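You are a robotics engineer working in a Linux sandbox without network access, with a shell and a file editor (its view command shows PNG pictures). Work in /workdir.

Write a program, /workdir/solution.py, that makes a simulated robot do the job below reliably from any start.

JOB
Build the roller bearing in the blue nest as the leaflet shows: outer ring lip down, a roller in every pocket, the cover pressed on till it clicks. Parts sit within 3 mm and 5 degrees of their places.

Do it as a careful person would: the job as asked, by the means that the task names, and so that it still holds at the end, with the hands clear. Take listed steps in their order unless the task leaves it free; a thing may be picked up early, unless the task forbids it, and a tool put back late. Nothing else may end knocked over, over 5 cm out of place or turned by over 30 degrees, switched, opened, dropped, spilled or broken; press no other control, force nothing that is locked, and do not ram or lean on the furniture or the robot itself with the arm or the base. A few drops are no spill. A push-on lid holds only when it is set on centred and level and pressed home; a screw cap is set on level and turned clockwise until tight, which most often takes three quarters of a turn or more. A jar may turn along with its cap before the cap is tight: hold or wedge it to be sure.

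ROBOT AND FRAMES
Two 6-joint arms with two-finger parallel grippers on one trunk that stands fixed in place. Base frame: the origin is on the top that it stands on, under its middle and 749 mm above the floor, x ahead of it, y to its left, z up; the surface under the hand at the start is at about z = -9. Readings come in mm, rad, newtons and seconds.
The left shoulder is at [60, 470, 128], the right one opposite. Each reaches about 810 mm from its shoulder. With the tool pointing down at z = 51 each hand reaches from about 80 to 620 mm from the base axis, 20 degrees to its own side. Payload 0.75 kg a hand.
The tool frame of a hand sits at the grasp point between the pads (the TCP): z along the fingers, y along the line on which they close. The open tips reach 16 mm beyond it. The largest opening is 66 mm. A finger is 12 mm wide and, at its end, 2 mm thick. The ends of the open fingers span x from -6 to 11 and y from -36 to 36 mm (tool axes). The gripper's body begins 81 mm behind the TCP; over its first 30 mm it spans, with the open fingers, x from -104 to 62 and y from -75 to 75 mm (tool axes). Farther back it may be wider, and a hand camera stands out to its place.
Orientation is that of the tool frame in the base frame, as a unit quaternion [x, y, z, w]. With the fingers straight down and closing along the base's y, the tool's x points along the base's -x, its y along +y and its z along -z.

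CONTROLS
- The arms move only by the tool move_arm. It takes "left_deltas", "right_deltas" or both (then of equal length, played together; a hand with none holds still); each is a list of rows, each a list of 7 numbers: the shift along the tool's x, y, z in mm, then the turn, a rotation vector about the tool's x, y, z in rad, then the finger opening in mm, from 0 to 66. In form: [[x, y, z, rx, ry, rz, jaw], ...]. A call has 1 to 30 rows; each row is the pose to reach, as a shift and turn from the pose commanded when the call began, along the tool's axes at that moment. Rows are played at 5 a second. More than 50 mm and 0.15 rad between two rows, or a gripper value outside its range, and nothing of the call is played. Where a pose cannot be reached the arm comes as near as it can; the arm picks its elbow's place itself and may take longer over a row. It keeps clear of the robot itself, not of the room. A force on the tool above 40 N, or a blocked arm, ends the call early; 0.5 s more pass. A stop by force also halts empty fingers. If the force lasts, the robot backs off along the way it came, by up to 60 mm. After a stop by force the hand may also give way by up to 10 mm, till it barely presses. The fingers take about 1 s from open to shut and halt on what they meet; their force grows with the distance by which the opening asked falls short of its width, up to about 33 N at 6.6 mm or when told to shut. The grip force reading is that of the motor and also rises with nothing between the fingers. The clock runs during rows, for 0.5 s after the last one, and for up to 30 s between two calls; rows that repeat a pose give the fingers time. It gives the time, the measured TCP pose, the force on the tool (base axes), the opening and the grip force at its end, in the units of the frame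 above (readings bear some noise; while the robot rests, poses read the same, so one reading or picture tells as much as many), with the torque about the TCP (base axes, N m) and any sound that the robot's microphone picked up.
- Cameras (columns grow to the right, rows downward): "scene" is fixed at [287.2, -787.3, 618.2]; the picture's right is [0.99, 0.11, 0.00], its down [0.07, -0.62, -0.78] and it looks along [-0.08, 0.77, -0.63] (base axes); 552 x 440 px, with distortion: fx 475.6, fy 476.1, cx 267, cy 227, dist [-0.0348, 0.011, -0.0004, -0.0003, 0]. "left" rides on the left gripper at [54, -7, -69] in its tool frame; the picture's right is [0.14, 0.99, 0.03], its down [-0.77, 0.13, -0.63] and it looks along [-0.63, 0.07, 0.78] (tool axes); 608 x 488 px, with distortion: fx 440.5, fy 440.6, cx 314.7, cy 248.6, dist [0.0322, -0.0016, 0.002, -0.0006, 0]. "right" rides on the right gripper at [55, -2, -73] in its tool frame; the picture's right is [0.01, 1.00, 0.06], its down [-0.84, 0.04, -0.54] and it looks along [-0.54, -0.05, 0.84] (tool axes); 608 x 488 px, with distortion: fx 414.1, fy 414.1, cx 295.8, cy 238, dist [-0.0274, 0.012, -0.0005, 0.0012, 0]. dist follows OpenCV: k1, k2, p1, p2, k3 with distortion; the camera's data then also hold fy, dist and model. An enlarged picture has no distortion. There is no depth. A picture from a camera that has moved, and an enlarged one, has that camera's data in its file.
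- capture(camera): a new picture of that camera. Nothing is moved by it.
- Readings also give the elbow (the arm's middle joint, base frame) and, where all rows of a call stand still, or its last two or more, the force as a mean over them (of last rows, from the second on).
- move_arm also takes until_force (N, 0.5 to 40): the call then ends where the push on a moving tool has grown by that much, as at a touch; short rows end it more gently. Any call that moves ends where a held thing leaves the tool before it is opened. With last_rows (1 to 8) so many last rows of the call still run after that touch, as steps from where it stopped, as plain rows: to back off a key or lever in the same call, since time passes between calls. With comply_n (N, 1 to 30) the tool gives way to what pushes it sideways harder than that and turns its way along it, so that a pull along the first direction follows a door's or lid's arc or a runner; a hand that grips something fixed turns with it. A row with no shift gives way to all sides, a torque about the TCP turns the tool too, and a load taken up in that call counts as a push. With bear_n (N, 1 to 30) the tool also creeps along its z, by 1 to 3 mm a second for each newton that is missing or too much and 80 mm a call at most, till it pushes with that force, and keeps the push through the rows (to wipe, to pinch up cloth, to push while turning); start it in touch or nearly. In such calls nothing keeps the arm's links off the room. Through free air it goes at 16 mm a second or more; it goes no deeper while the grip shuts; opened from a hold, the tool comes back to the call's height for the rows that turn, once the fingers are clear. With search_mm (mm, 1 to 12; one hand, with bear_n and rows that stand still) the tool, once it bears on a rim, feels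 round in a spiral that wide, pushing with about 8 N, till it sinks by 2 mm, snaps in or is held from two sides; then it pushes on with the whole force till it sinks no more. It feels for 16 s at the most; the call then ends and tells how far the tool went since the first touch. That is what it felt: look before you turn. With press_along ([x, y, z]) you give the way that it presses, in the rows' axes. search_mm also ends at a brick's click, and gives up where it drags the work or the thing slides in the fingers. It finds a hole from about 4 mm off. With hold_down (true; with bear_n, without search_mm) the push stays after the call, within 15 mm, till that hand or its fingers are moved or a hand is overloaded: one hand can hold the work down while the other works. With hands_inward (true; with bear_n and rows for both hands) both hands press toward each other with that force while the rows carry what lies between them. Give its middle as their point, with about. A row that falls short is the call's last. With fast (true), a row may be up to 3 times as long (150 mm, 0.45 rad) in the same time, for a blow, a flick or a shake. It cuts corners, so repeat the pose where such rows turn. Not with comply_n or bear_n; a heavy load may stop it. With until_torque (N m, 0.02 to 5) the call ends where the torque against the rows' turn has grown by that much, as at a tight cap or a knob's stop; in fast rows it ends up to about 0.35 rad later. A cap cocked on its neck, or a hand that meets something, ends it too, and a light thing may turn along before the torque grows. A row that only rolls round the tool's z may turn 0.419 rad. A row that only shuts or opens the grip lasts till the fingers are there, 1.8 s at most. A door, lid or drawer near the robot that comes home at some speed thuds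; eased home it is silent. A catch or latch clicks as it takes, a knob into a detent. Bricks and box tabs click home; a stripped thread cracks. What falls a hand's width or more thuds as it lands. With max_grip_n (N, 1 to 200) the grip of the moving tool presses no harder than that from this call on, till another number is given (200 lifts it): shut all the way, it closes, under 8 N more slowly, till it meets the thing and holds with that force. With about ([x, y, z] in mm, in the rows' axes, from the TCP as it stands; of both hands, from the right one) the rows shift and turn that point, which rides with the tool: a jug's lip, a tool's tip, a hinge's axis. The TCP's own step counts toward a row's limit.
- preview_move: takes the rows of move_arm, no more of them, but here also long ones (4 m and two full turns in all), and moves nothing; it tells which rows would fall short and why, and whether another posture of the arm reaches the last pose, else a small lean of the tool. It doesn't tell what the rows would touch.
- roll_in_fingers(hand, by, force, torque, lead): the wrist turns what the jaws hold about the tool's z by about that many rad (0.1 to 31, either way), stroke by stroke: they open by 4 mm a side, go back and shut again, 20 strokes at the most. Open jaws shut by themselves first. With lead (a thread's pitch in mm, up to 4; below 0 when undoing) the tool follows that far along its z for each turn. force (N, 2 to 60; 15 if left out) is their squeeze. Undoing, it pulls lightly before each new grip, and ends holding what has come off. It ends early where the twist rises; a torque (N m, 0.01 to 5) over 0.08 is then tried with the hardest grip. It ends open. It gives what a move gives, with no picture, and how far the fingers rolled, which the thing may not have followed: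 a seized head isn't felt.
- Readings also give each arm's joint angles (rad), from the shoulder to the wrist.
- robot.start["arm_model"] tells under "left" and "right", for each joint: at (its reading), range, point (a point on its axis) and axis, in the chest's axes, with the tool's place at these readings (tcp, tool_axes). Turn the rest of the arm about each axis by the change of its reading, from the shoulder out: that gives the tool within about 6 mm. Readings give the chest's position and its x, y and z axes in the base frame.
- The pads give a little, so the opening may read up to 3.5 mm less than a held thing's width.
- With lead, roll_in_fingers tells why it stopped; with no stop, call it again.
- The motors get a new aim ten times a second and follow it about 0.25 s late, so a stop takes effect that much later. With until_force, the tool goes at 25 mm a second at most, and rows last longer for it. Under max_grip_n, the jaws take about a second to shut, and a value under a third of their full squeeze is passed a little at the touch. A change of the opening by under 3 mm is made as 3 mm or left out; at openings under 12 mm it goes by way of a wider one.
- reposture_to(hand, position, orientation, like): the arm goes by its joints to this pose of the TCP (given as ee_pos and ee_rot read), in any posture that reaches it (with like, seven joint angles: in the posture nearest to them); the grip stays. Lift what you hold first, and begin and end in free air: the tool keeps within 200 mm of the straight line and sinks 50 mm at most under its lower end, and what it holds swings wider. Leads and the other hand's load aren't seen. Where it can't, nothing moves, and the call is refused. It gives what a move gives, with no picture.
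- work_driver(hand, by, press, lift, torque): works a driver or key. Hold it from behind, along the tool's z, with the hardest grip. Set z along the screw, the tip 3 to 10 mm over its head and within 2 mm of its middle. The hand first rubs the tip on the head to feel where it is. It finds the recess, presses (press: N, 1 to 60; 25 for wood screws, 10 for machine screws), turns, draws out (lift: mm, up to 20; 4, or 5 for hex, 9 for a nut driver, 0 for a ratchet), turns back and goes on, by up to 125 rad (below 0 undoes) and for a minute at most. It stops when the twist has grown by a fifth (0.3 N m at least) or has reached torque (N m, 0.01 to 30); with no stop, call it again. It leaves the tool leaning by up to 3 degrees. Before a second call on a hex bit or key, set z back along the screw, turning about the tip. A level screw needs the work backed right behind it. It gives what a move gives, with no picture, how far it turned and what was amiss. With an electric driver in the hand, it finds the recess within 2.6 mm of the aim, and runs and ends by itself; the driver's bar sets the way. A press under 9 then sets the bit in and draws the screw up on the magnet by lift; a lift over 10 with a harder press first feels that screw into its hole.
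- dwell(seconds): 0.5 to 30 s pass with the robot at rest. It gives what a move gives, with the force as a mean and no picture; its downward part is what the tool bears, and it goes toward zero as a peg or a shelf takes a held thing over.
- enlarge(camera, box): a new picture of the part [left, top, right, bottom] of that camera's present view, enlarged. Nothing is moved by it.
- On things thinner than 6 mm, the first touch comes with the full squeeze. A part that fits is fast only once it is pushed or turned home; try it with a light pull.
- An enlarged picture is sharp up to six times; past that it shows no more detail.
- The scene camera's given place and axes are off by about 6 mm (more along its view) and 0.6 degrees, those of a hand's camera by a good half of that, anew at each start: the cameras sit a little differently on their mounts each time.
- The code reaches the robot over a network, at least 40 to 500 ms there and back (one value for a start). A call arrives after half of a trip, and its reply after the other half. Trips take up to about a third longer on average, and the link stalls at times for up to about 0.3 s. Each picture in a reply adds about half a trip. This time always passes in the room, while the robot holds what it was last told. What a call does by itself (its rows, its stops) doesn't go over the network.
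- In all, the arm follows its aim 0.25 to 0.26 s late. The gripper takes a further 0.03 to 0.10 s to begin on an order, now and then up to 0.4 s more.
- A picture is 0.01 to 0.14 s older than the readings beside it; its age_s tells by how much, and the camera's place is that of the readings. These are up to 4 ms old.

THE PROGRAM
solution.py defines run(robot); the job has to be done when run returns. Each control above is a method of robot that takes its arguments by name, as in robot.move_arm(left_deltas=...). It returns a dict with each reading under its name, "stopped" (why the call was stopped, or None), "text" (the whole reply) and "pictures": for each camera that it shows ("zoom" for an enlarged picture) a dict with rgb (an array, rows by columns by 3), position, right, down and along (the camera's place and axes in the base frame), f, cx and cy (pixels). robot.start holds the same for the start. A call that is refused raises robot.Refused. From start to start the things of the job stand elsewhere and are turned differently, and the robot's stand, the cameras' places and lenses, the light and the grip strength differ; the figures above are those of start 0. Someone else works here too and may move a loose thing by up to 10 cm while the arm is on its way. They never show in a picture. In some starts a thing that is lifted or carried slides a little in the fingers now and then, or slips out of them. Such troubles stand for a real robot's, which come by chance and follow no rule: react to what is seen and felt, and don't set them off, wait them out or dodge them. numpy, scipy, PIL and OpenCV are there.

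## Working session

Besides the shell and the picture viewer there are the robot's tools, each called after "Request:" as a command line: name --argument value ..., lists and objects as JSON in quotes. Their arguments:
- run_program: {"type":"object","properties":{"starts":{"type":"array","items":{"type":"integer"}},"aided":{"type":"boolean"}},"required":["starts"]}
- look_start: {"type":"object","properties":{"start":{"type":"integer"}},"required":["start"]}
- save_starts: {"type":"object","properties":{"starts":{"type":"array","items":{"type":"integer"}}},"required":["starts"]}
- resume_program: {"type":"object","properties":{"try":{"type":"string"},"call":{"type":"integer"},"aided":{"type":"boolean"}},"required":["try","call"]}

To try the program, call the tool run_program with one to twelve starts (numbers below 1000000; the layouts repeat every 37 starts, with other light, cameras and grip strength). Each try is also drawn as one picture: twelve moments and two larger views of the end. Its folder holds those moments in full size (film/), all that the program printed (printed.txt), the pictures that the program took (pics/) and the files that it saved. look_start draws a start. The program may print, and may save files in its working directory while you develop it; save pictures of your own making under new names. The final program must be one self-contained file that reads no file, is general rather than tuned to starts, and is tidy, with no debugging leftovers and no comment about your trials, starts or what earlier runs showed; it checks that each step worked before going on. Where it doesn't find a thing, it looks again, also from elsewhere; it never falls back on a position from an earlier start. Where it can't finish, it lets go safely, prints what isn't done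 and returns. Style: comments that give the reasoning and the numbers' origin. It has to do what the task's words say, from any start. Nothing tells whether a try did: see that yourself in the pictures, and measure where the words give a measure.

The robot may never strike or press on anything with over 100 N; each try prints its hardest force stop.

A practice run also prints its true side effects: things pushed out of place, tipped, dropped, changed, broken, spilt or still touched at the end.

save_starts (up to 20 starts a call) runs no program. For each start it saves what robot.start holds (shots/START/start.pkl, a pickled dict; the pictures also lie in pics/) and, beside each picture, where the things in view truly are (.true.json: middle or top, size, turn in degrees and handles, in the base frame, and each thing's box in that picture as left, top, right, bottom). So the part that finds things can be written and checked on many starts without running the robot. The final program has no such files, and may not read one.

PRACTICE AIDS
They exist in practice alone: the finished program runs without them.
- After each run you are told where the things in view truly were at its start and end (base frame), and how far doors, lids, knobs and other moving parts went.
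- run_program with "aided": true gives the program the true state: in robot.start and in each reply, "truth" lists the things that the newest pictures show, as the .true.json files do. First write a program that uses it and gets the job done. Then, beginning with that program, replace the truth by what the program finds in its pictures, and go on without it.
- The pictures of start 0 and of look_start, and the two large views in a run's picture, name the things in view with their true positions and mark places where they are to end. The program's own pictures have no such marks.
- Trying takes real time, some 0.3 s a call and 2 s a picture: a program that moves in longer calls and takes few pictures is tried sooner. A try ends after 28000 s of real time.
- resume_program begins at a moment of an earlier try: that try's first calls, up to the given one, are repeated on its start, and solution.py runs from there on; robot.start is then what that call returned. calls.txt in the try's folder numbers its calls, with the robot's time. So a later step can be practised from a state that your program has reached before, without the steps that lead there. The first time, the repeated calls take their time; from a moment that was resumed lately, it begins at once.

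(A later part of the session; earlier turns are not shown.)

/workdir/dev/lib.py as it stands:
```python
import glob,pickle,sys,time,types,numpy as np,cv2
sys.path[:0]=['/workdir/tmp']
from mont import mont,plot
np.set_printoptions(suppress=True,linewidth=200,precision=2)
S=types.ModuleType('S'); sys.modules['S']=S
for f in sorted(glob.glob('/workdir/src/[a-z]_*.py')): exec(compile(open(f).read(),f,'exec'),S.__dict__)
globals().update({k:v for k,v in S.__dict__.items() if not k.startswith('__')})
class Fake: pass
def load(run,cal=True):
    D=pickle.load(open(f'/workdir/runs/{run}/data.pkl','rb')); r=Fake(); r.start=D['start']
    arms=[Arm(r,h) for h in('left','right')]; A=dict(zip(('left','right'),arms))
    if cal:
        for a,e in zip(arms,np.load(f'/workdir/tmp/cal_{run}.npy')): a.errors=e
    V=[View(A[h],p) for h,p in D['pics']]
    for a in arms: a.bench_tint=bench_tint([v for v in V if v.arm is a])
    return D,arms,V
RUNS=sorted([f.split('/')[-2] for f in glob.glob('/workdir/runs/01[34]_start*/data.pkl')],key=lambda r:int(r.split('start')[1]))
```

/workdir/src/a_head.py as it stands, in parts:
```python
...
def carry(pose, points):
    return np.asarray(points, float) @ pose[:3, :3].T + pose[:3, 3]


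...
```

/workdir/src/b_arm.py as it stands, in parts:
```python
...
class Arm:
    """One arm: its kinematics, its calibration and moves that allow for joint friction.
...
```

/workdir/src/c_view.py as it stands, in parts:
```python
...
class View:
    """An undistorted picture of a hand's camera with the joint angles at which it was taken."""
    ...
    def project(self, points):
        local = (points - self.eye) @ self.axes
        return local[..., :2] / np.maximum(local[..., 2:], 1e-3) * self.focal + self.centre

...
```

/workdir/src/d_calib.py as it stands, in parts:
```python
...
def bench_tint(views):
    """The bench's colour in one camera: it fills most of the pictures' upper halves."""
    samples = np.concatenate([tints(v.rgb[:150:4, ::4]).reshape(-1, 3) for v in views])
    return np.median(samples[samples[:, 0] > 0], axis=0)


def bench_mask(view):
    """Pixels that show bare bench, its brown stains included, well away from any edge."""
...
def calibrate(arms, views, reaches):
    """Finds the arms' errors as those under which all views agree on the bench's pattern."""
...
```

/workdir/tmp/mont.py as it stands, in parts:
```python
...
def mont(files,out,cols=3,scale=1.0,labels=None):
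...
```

View /workdir/tmp/m1.png

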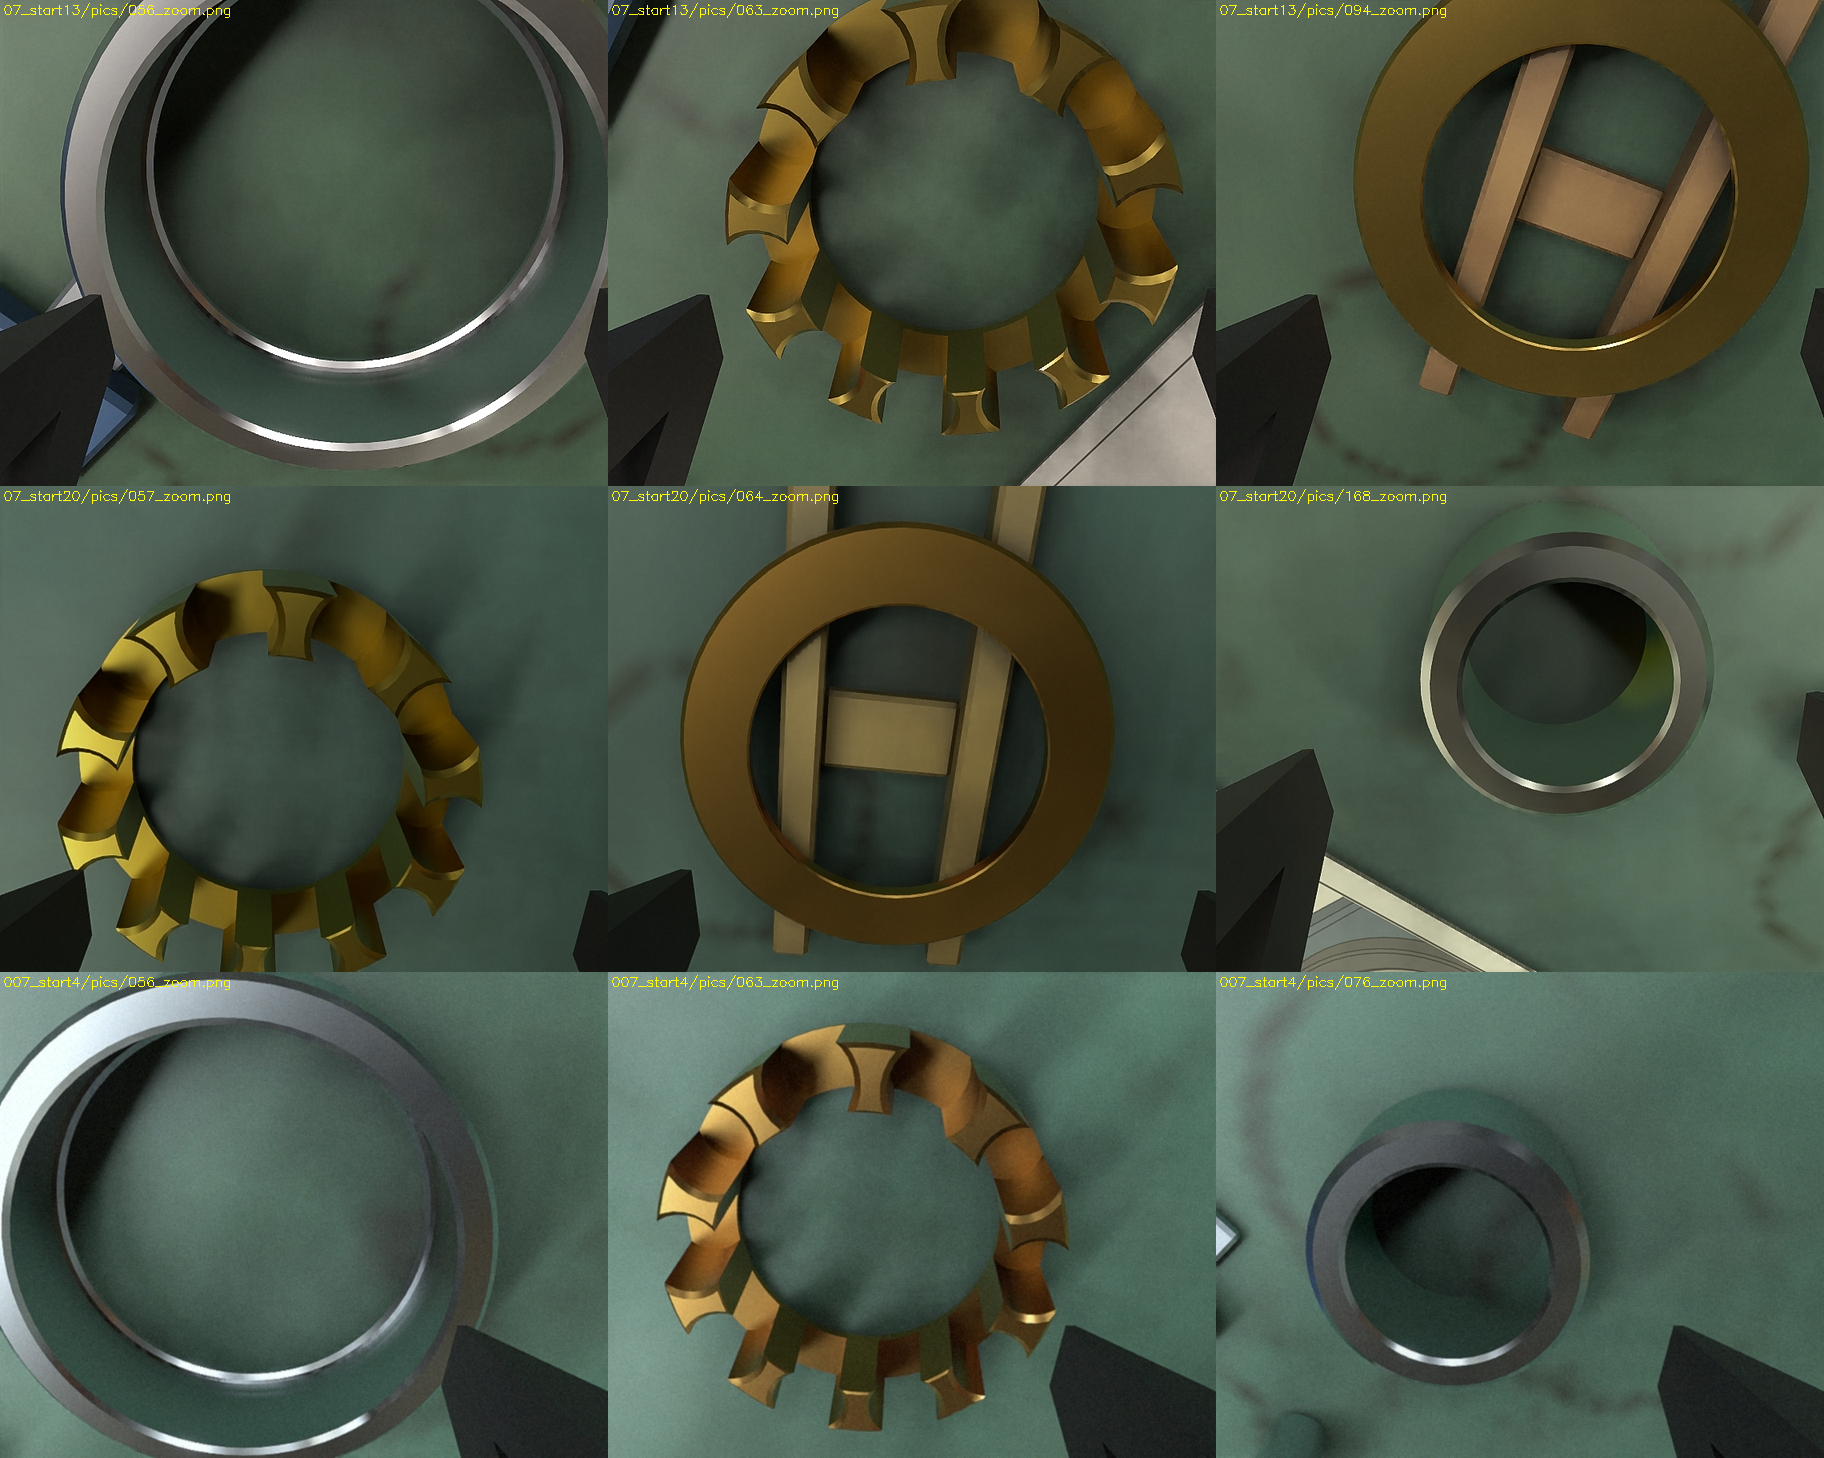

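```bash
cd /workdir && python3 tmp/mont.py tmp/m1.png 3 1 runs/004_start3/pics/00[1-6]_zoom.png; python3 tmp/mont.py tmp/m2.png 4 0.75 $(ls runs/013_start13/pics/*_left.png | sed -n '2,24p' | head -16)
```

```text
(no output)
```

View /workdir/tmp/m1.png

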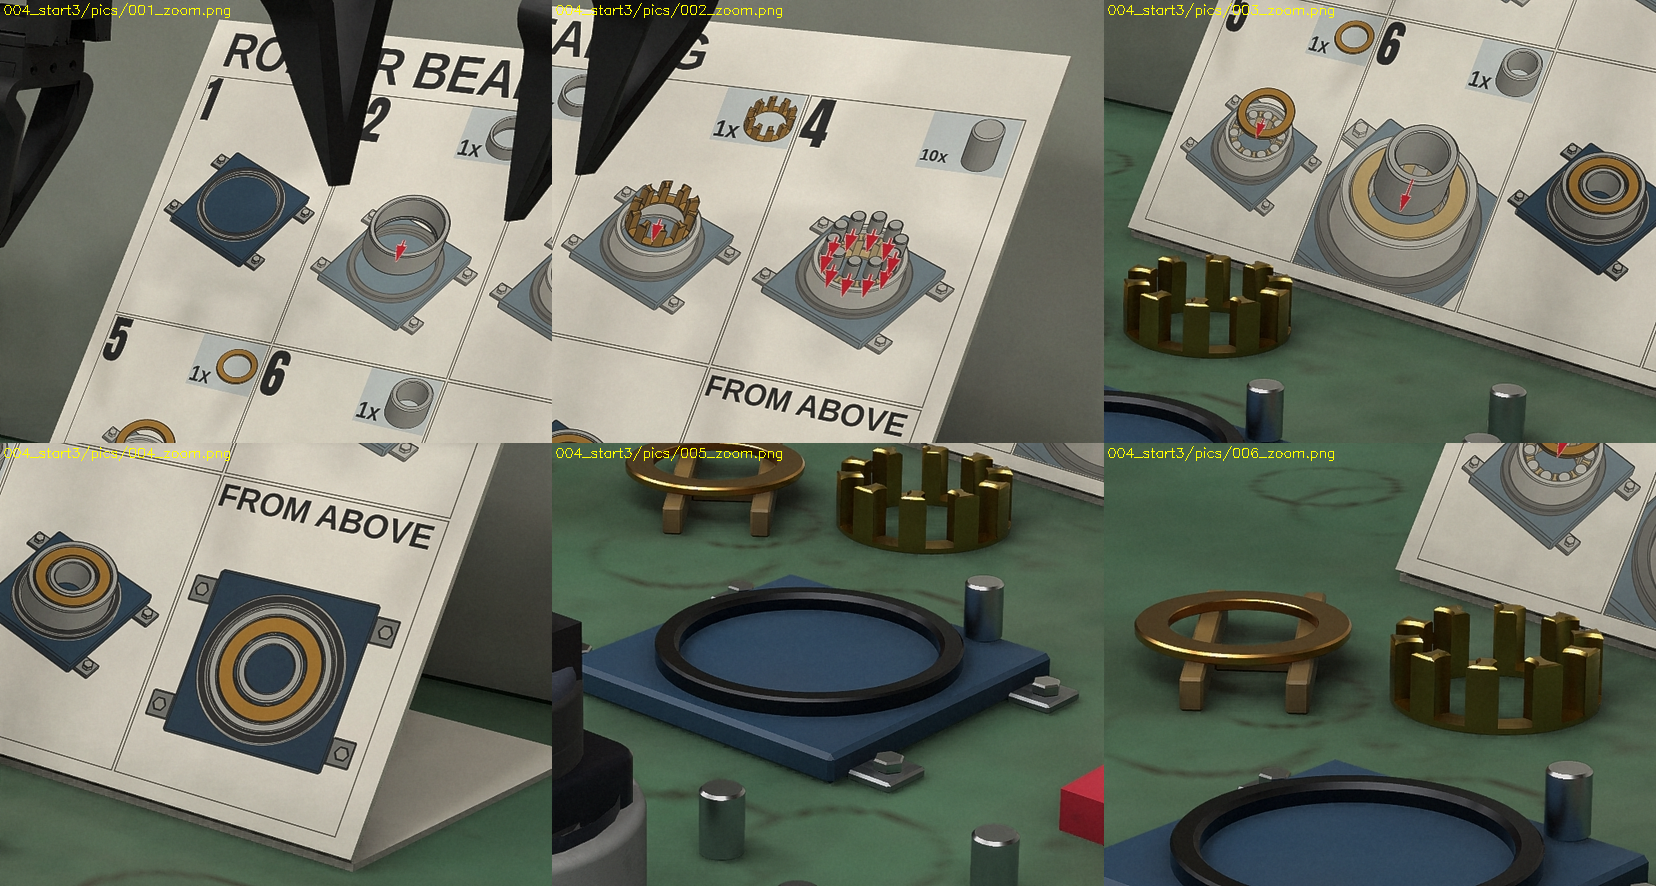

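View /workdir/tmp/m2.png

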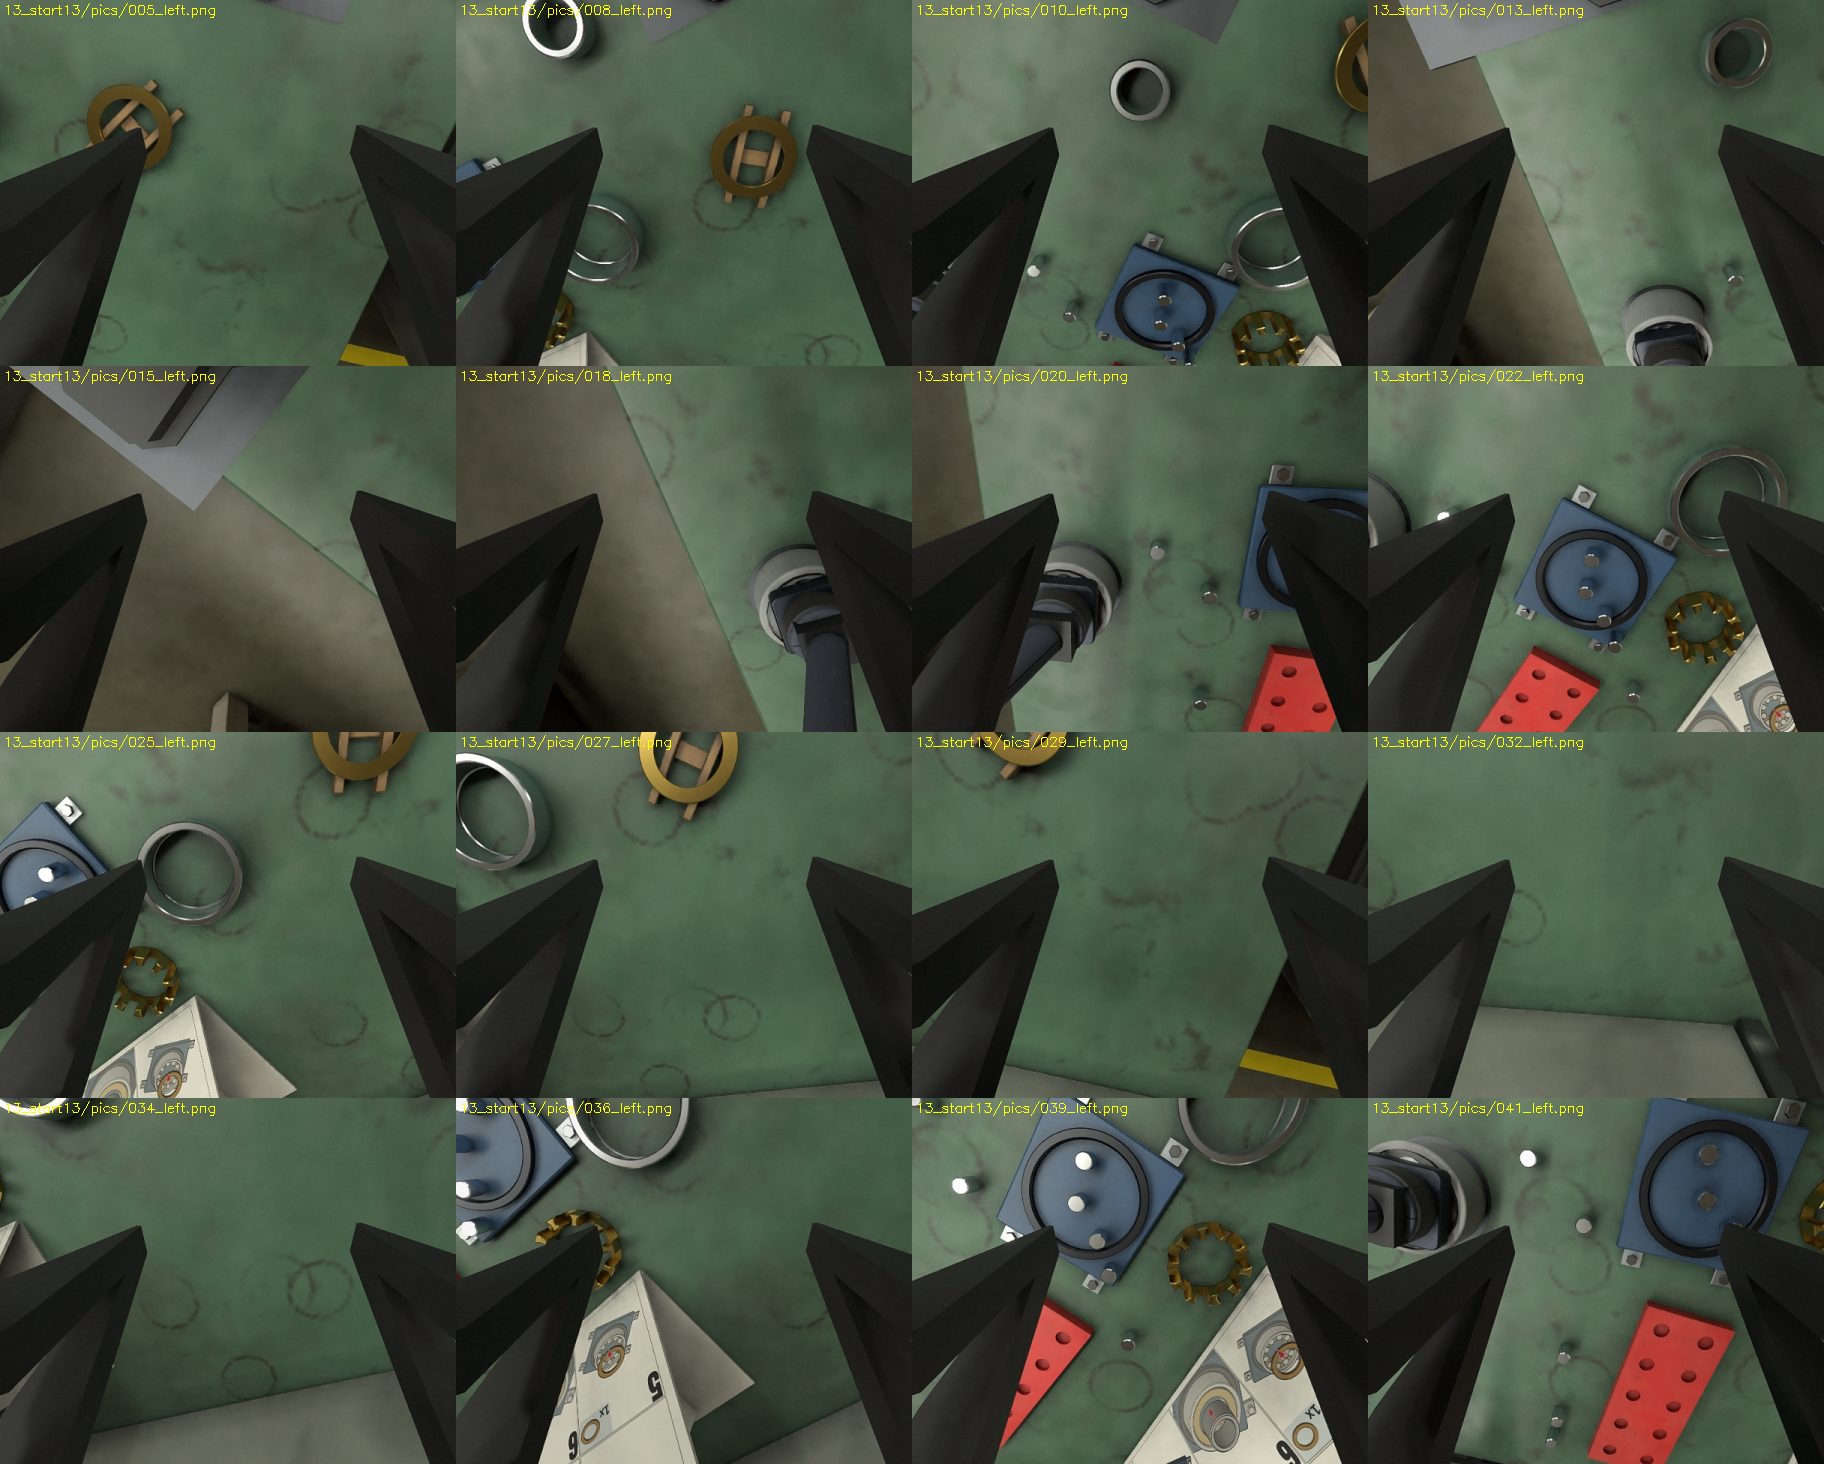

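```bash
cd /workdir && cat > tmp/fing.py <<'E'
import sys; sys.path[:0]=['/workdir/dev']
from lib import *
ims=[];lab=[]
for run in RUNS[:4]:
    D,arms,V=load(run); A=dict(zip(('left','right'),arms))
    for h,w,p in D['jaws']:
        for v,ww in ((View(A[h],p),w),([x for x in V if x.arm is A[h]][9],66)):
          for s in (-1,1):
            xs,zs=np.meshgrid(np.arange(-15,20,.16),np.arange(24,-30,-.16))
            P=np.stack([xs,np.full_like(xs,s*ww/2),zs],-1)
            px=v.project(carry(v.tool,P)).astype(np.float32)
            im=cv2.remap(v.rgb,px[...,0],px[...,1],cv2.INTER_CUBIC)[...,::-1]
            im=np.clip(255*(im/140.)**.6,0,255).astype(np.uint8).copy()
            for x in (-6,0,6): cv2.line(im,(int((x+15)/.16),0),(int((x+15)/.16),400),(0,0,255))
            for z in (16,0): cv2.line(im,(0,int((24-z)/.16)),(400,int((24-z)/.16)),(0,0,255))
            ims.append(im);lab.append(f'{run[4:]} {h[0]} {ww} {s}')
mont(ims,'/workdir/tmp/m1.png',8,labels=lab)
E
python3 tmp/fing.py
```

```text
(no output)
```

View /workdir/tmp/m1.png

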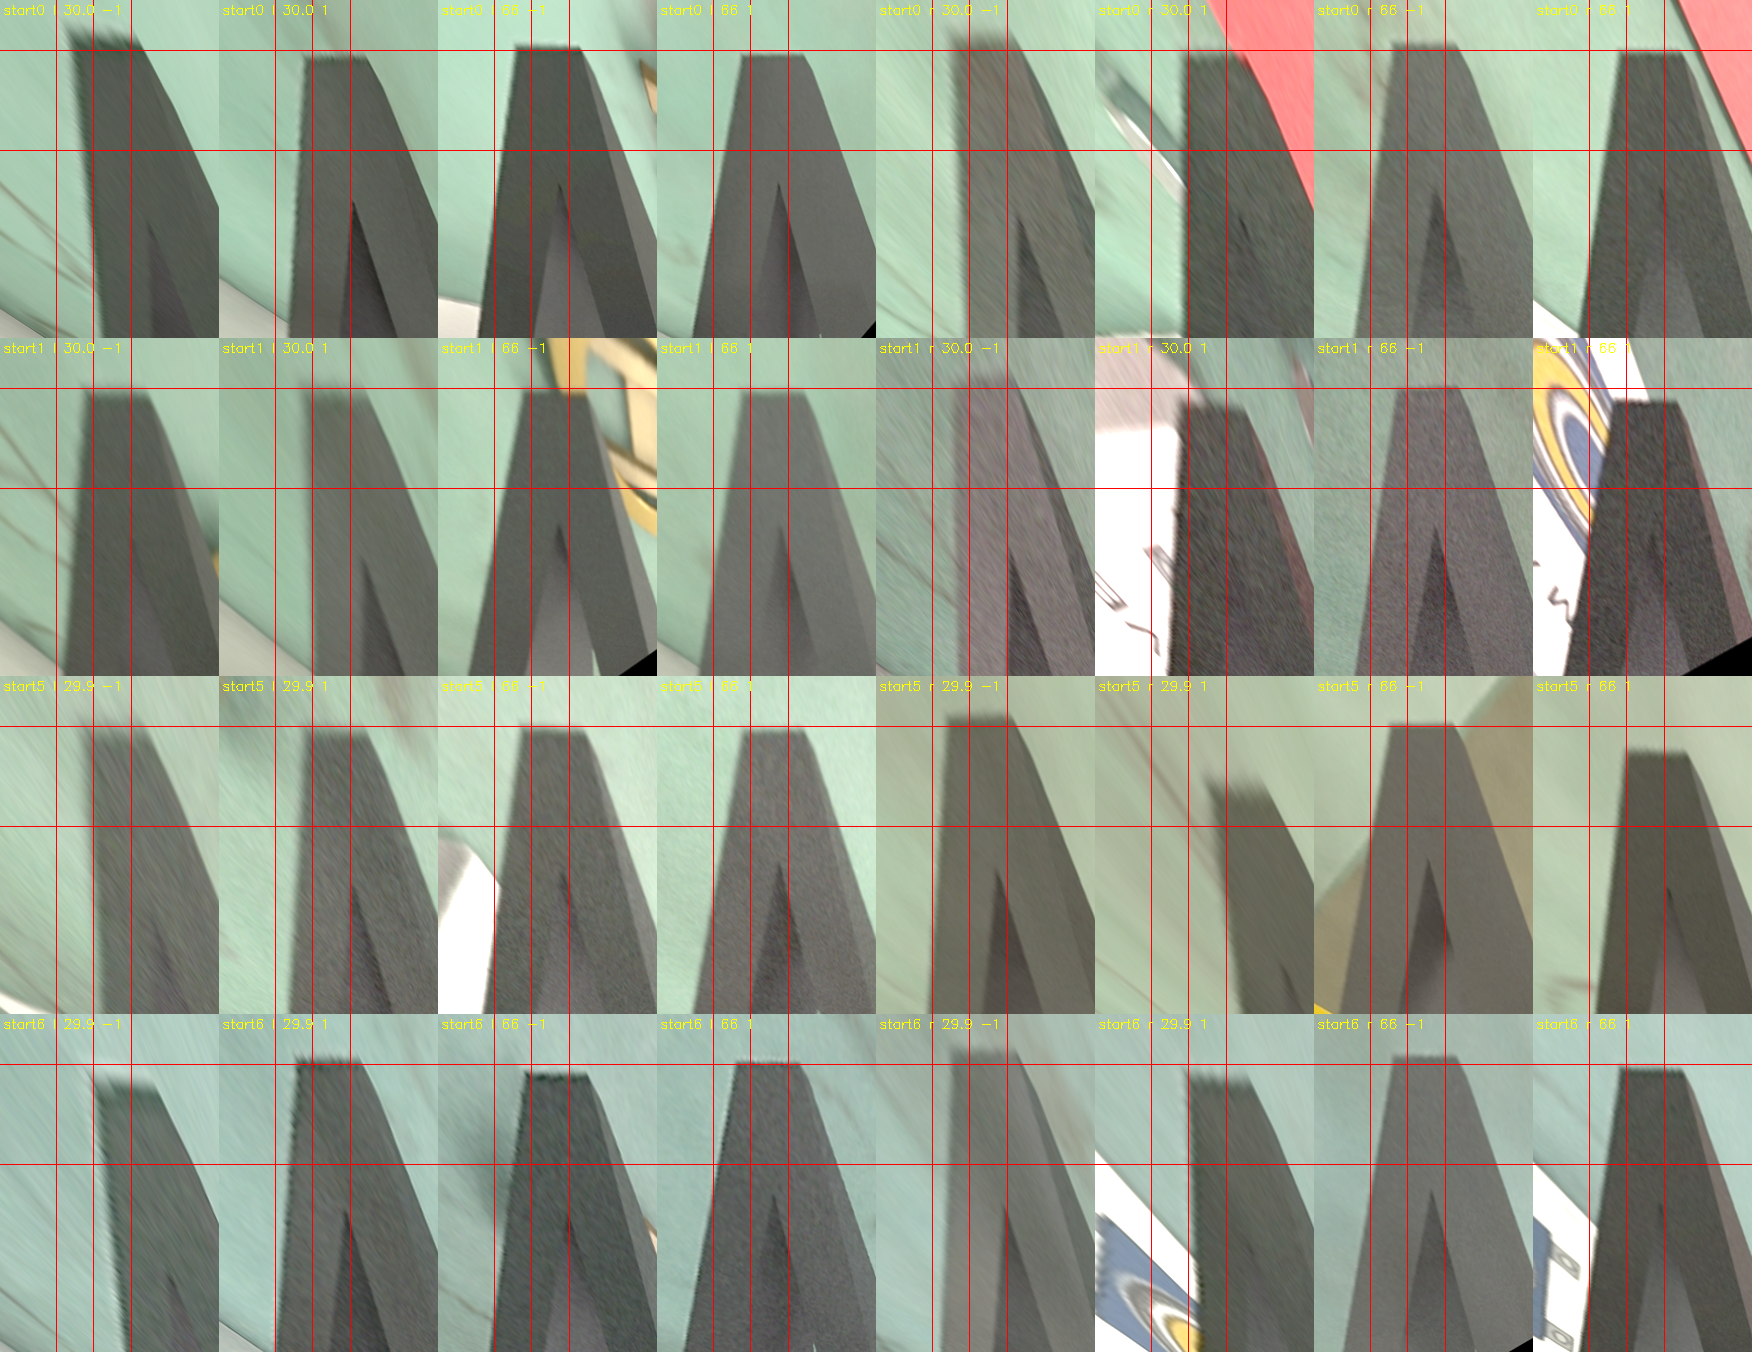

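```bash
cd /workdir && cat > tmp/cal7.py <<'E'
import sys; sys.path[:0]=['/workdir/dev']
from lib import *
for run in ('007_start4','007_start13','007_start20'):
    D=pickle.load(open(f'/workdir/runs/{run}/data.pkl','rb')); print(D.keys()); r=Fake(); r.start=D['start']
    arms=[Arm(r,h) for h in('left','right')]; A=dict(zip(('left','right'),arms))
    V=[View(A[p['h']],p['pic']) for p in D['pics']]
    print([(i,p['h'][0],p['tag']) for i,p in enumerate(D['pics'])])
    W=[v for v,p in zip(V,D['pics']) if 'dist' in p['pic']]
    for a in arms: a.bench_tint=bench_tint([v for v in W if v.arm is a])
    for v in W: v.bare=bench_mask(v)
    m,N=calibrate(arms,W,(24,12,4)); print(len(m),np.median(m))
    np.save(f'/workdir/tmp/cal_{run}.npy',[a.errors for a in arms])
E
python3 tmp/cal7.py 2>&1 | cut -c1-1800
```

```text
dict_keys(['log', 'pics', 'truth', 'start'])
[(0, 'l', 'survey'), (1, 'l', 'survey'), (2, 'l', 'survey'), (3, 'l', 'survey'), (4, 'l', 'survey'), (5, 'l', 'survey'), (6, 'l', 'survey'), (7, 'l', 'survey'), (8, 'l', 'survey'), (9, 'l', 'survey'), (10, 'l', 'survey'), (11, 'l', 'survey'), (12, 'l', 'survey'), (13, 'l', 'extra'), (14, 'l', 'extra'), (15, 'l', 'extra'), (16, 'l', 'extra'), (17, 'l', 'extra'), (18, 'l', 'extra'), (19, 'l', 'extra'), (20, 'l', 'outer ring'), (21, 'l', 'outer ring'), (22, 'l', 'zoom outer ring'), (23, 'l', 'brass cage'), (24, 'l', 'brass cage'), (25, 'l', 'zoom brass cage'), (26, 'l', 'bearing roller'), (27, 'l', 'bearing roller'), (28, 'l', 'inner ring'), (29, 'l', 'inner ring'), (30, 'l', 'zoom inner ring'), (31, 'l', 'jaw'), (32, 'l', 'jaw'), (33, 'l', 'jaw'), (34, 'l', 'jaw'), (35, 'r', 'survey'), (36, 'r', 'survey'), (37, 'r', 'survey'), (38, 'r', 'survey'), (39, 'r', 'survey'), (40, 'r', 'survey'), (41, 'r', 'survey'), (42, 'r',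 'survey'), (43, 'r', 'survey'), (44, 'r', 'survey'), (45, 'r', 'survey'), (46, 'r', 'survey'), (47, 'r', 'survey'), (48, 'r', 'extra'), (49, 'r', 'extra'), (50, 'r', 'extra'), (51, 'r', 'extra'), (52, 'r', 'extra'), (53, 'r', 'extra'), (54, 'r', 'extra'), (55, 'r', 'bearing roller'), (56, 'r', 'bearing roller'), (57, 'r', 'bearing roller'), (58, 'r', 'bearing roller'), (59, 'r', 'bearing roller'), (60, 'r', 'bearing roller'), (61, 'r', 'bearing roller'), (62, 'r', 'bearing roller'), (63, 'r', 'bearing roller'), (64, 'r', 'bearing roller'), (65, 'r', 'bearing roller'), (66, 'r', 'bearing roller'), (67, 'r', 'bearing roller'), (68, 'r', 'bearing roller'), (69, 'r', 'bearing roller'), (70, 'r', 'bearing roller'), (71, 'r', 'jaw'), (72, 'r', 'jaw'), (73, 'r', 'jaw'), (74, 'r', 'jaw')]
11815 0.8777488758149782
dict_keys(['log', 'pics', 'truth', 'start'])
[(0, 'l', 'survey'), (1, 'l', 'survey'), (2, 'l', 'survey'), (3, 'l', 'survey'), (4, 'l', 'survey'), (5, 'l', 'survey'), (6, 'l', 'survey'), (7, 'l', 'survey'), (8, 'l', 'survey'), (9, 'l', 'survey'), (10, 'l', 'survey'), (11, 'l', 'survey'), (12, 'l', 'survey'), (13, 'l', 'extra'), (14, 'l', 'extra'), (15, 'l', 'extra'), (16, 'l', 'extra'), (17, 'l', 'extra'), (18, 'l', 'extra'), (19, 'l', 'extra'), (20, 'l', 'outer ring'), (21, 'l', 'outer ring'), (22, 'l', 'zoom outer ring'), (23, 'l', 'brass cage'), (24, 'l', 'brass cage'), (25, 'l', 'zoom brass cage'), (26, 'l', 'bearing roller'), (27, 'l', 'bearing roller'), (28, 'l', 'bearing roller'), (29, 'l', 'bearing roller'), (30, 'l', 'bearing roller'), (31, 'l', 'bearing roller'), (32, 'l', 'bearing roller'), (33, 'l', 'bearing roller'), (34, 'l', 'brass cage cover'), (35, 'l', 'brass cage cover'), (36, 'l', 'zoom brass cage cover'), (37, 'l', 'jaw'), (38, 'l', 'jaw'), (39, 'l',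 'jaw'), (40, 'l', 'jaw'), (41, 'r', 'survey'), (42, 'r', 'survey'), (43, 'r', 'survey'), (44, 'r', 'survey'), (45, 'r', 'survey'), (46, 'r', 'survey'), (47, 'r', 'survey'), (48, 'r', 'survey'), (49, 'r', 'survey'), (50, 'r', 'survey'), (51, 'r', 'survey'), (52, 'r', 'survey'), (53, 'r', 'survey'), (54, 'r', 'extra'), (55, 'r', 'extra'), (56, 'r', 'extra'), (57, 'r', 'extra'), (58, 'r', 'extra'), (59, 'r', 'extra'), (60, 'r', 'extra'), (61, 'r', 'bearing roller'), (62, 'r', 'bearing roller'), (63, 'r', 'bearing roller'), (64, 'r', 'bearing roller'), (65, 'r', 'bearing roller'), (66, 'r', 'bearing roller'), (67, 'r', 'bearing roller'), (68, 'r', 'bearing roller'), (69, 'r', 'bearing roller'), (70, 'r', 'bearing roller'), (71, 'r', 'jaw'), (72, 'r', 'jaw'), (73, 'r', 'jaw'), (74, 'r', 'jaw')]
8881 0.8777503321136902
dict_keys(['log', 'pics', 'truth', 'start'])
[(0, 'l', 'survey'), (1, 'l', 'survey'), (2, 'l', 'survey'), (3, 'l', 'survey'), (4, 'l', 'survey'), (5, 'l', 'survey'), (6, 'l', 'survey'), (7, 'l', 'survey'), (8, 'l', 'survey'), (9, 'l', 'survey'), (10, 'l', 'survey'), (11, 'l', 'survey'), (12, 'l', 'survey'), (13, 'l', 'extra'), (14, 'l', 'extra'), (15, 'l', 'extra'), (16, 'l', 'extra'), (17, 'l', 'extra'), (18, 'l', 'extra'), (19, 'l', 'extra'), (20, 'l', 'brass cage'), (21, 'l', 'brass cage'), (22, 'l', 'zoom brass cage'), (23, 'l', 'brass cage cover'), (24, 'l', 'brass cage cover'), (25, 'l', 'zoom brass cage cover'), (26, 'l', 'jaw'), (27, 'l', 'jaw'), (28, 'l', 'jaw'), (29, 'l', 'jaw'), (30, 'r', 'survey'), (31, 'r', 'survey'), (32, 'r', 'survey'), (33, 'r', 'survey'), (34, 'r', 'survey'), (35, 'r', 'survey'), (36, 'r', 'survey'), (37, 'r', 'survey'), (38, 'r', 'survey'), (39, 'r', 'survey'), (40, 'r', 'survey'), (41, 'r', 'survey'), (42, 'r', 'survey'), (43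, 'r', 'extra'), (44, 'r', 'extra'), (45, 'r', 'extra'), (46, 'r', 'extra'), (47, 'r', 'extra'), (48, 'r', 'extra'), (49, 'r', 'extra'), (50, 'r', 'bearing roller'), (51, 'r', 'bearing roller'), (52, 'r', 'bearing roller'), (53, 'r', 'bearing roller'), (54, 'r', 'bearing roller'), (55, 'r', 'bearing roller'), (56, 'r', 'bearing roller'), (57, 'r', 'bearing roller'), (58, 'r', 'bearing roller'), (59, 'r', 'bearing roller'), (60, 'r', 'bearing roller'), (61, 'r', 'bearing roller'), (62, 'r', 'bearing roller'), (63, 'r', 'bearing roller'), (64, 'r', 'inner ring'), (65, 'r', 'inner ring'), (66, 'r', 'zoom inner ring'), (67, 'r', 'jaw'), (68, 'r', 'jaw'), (69, 'r', 'jaw'), (70, 'r', 'jaw')]
15267 0.7645713194495615
```

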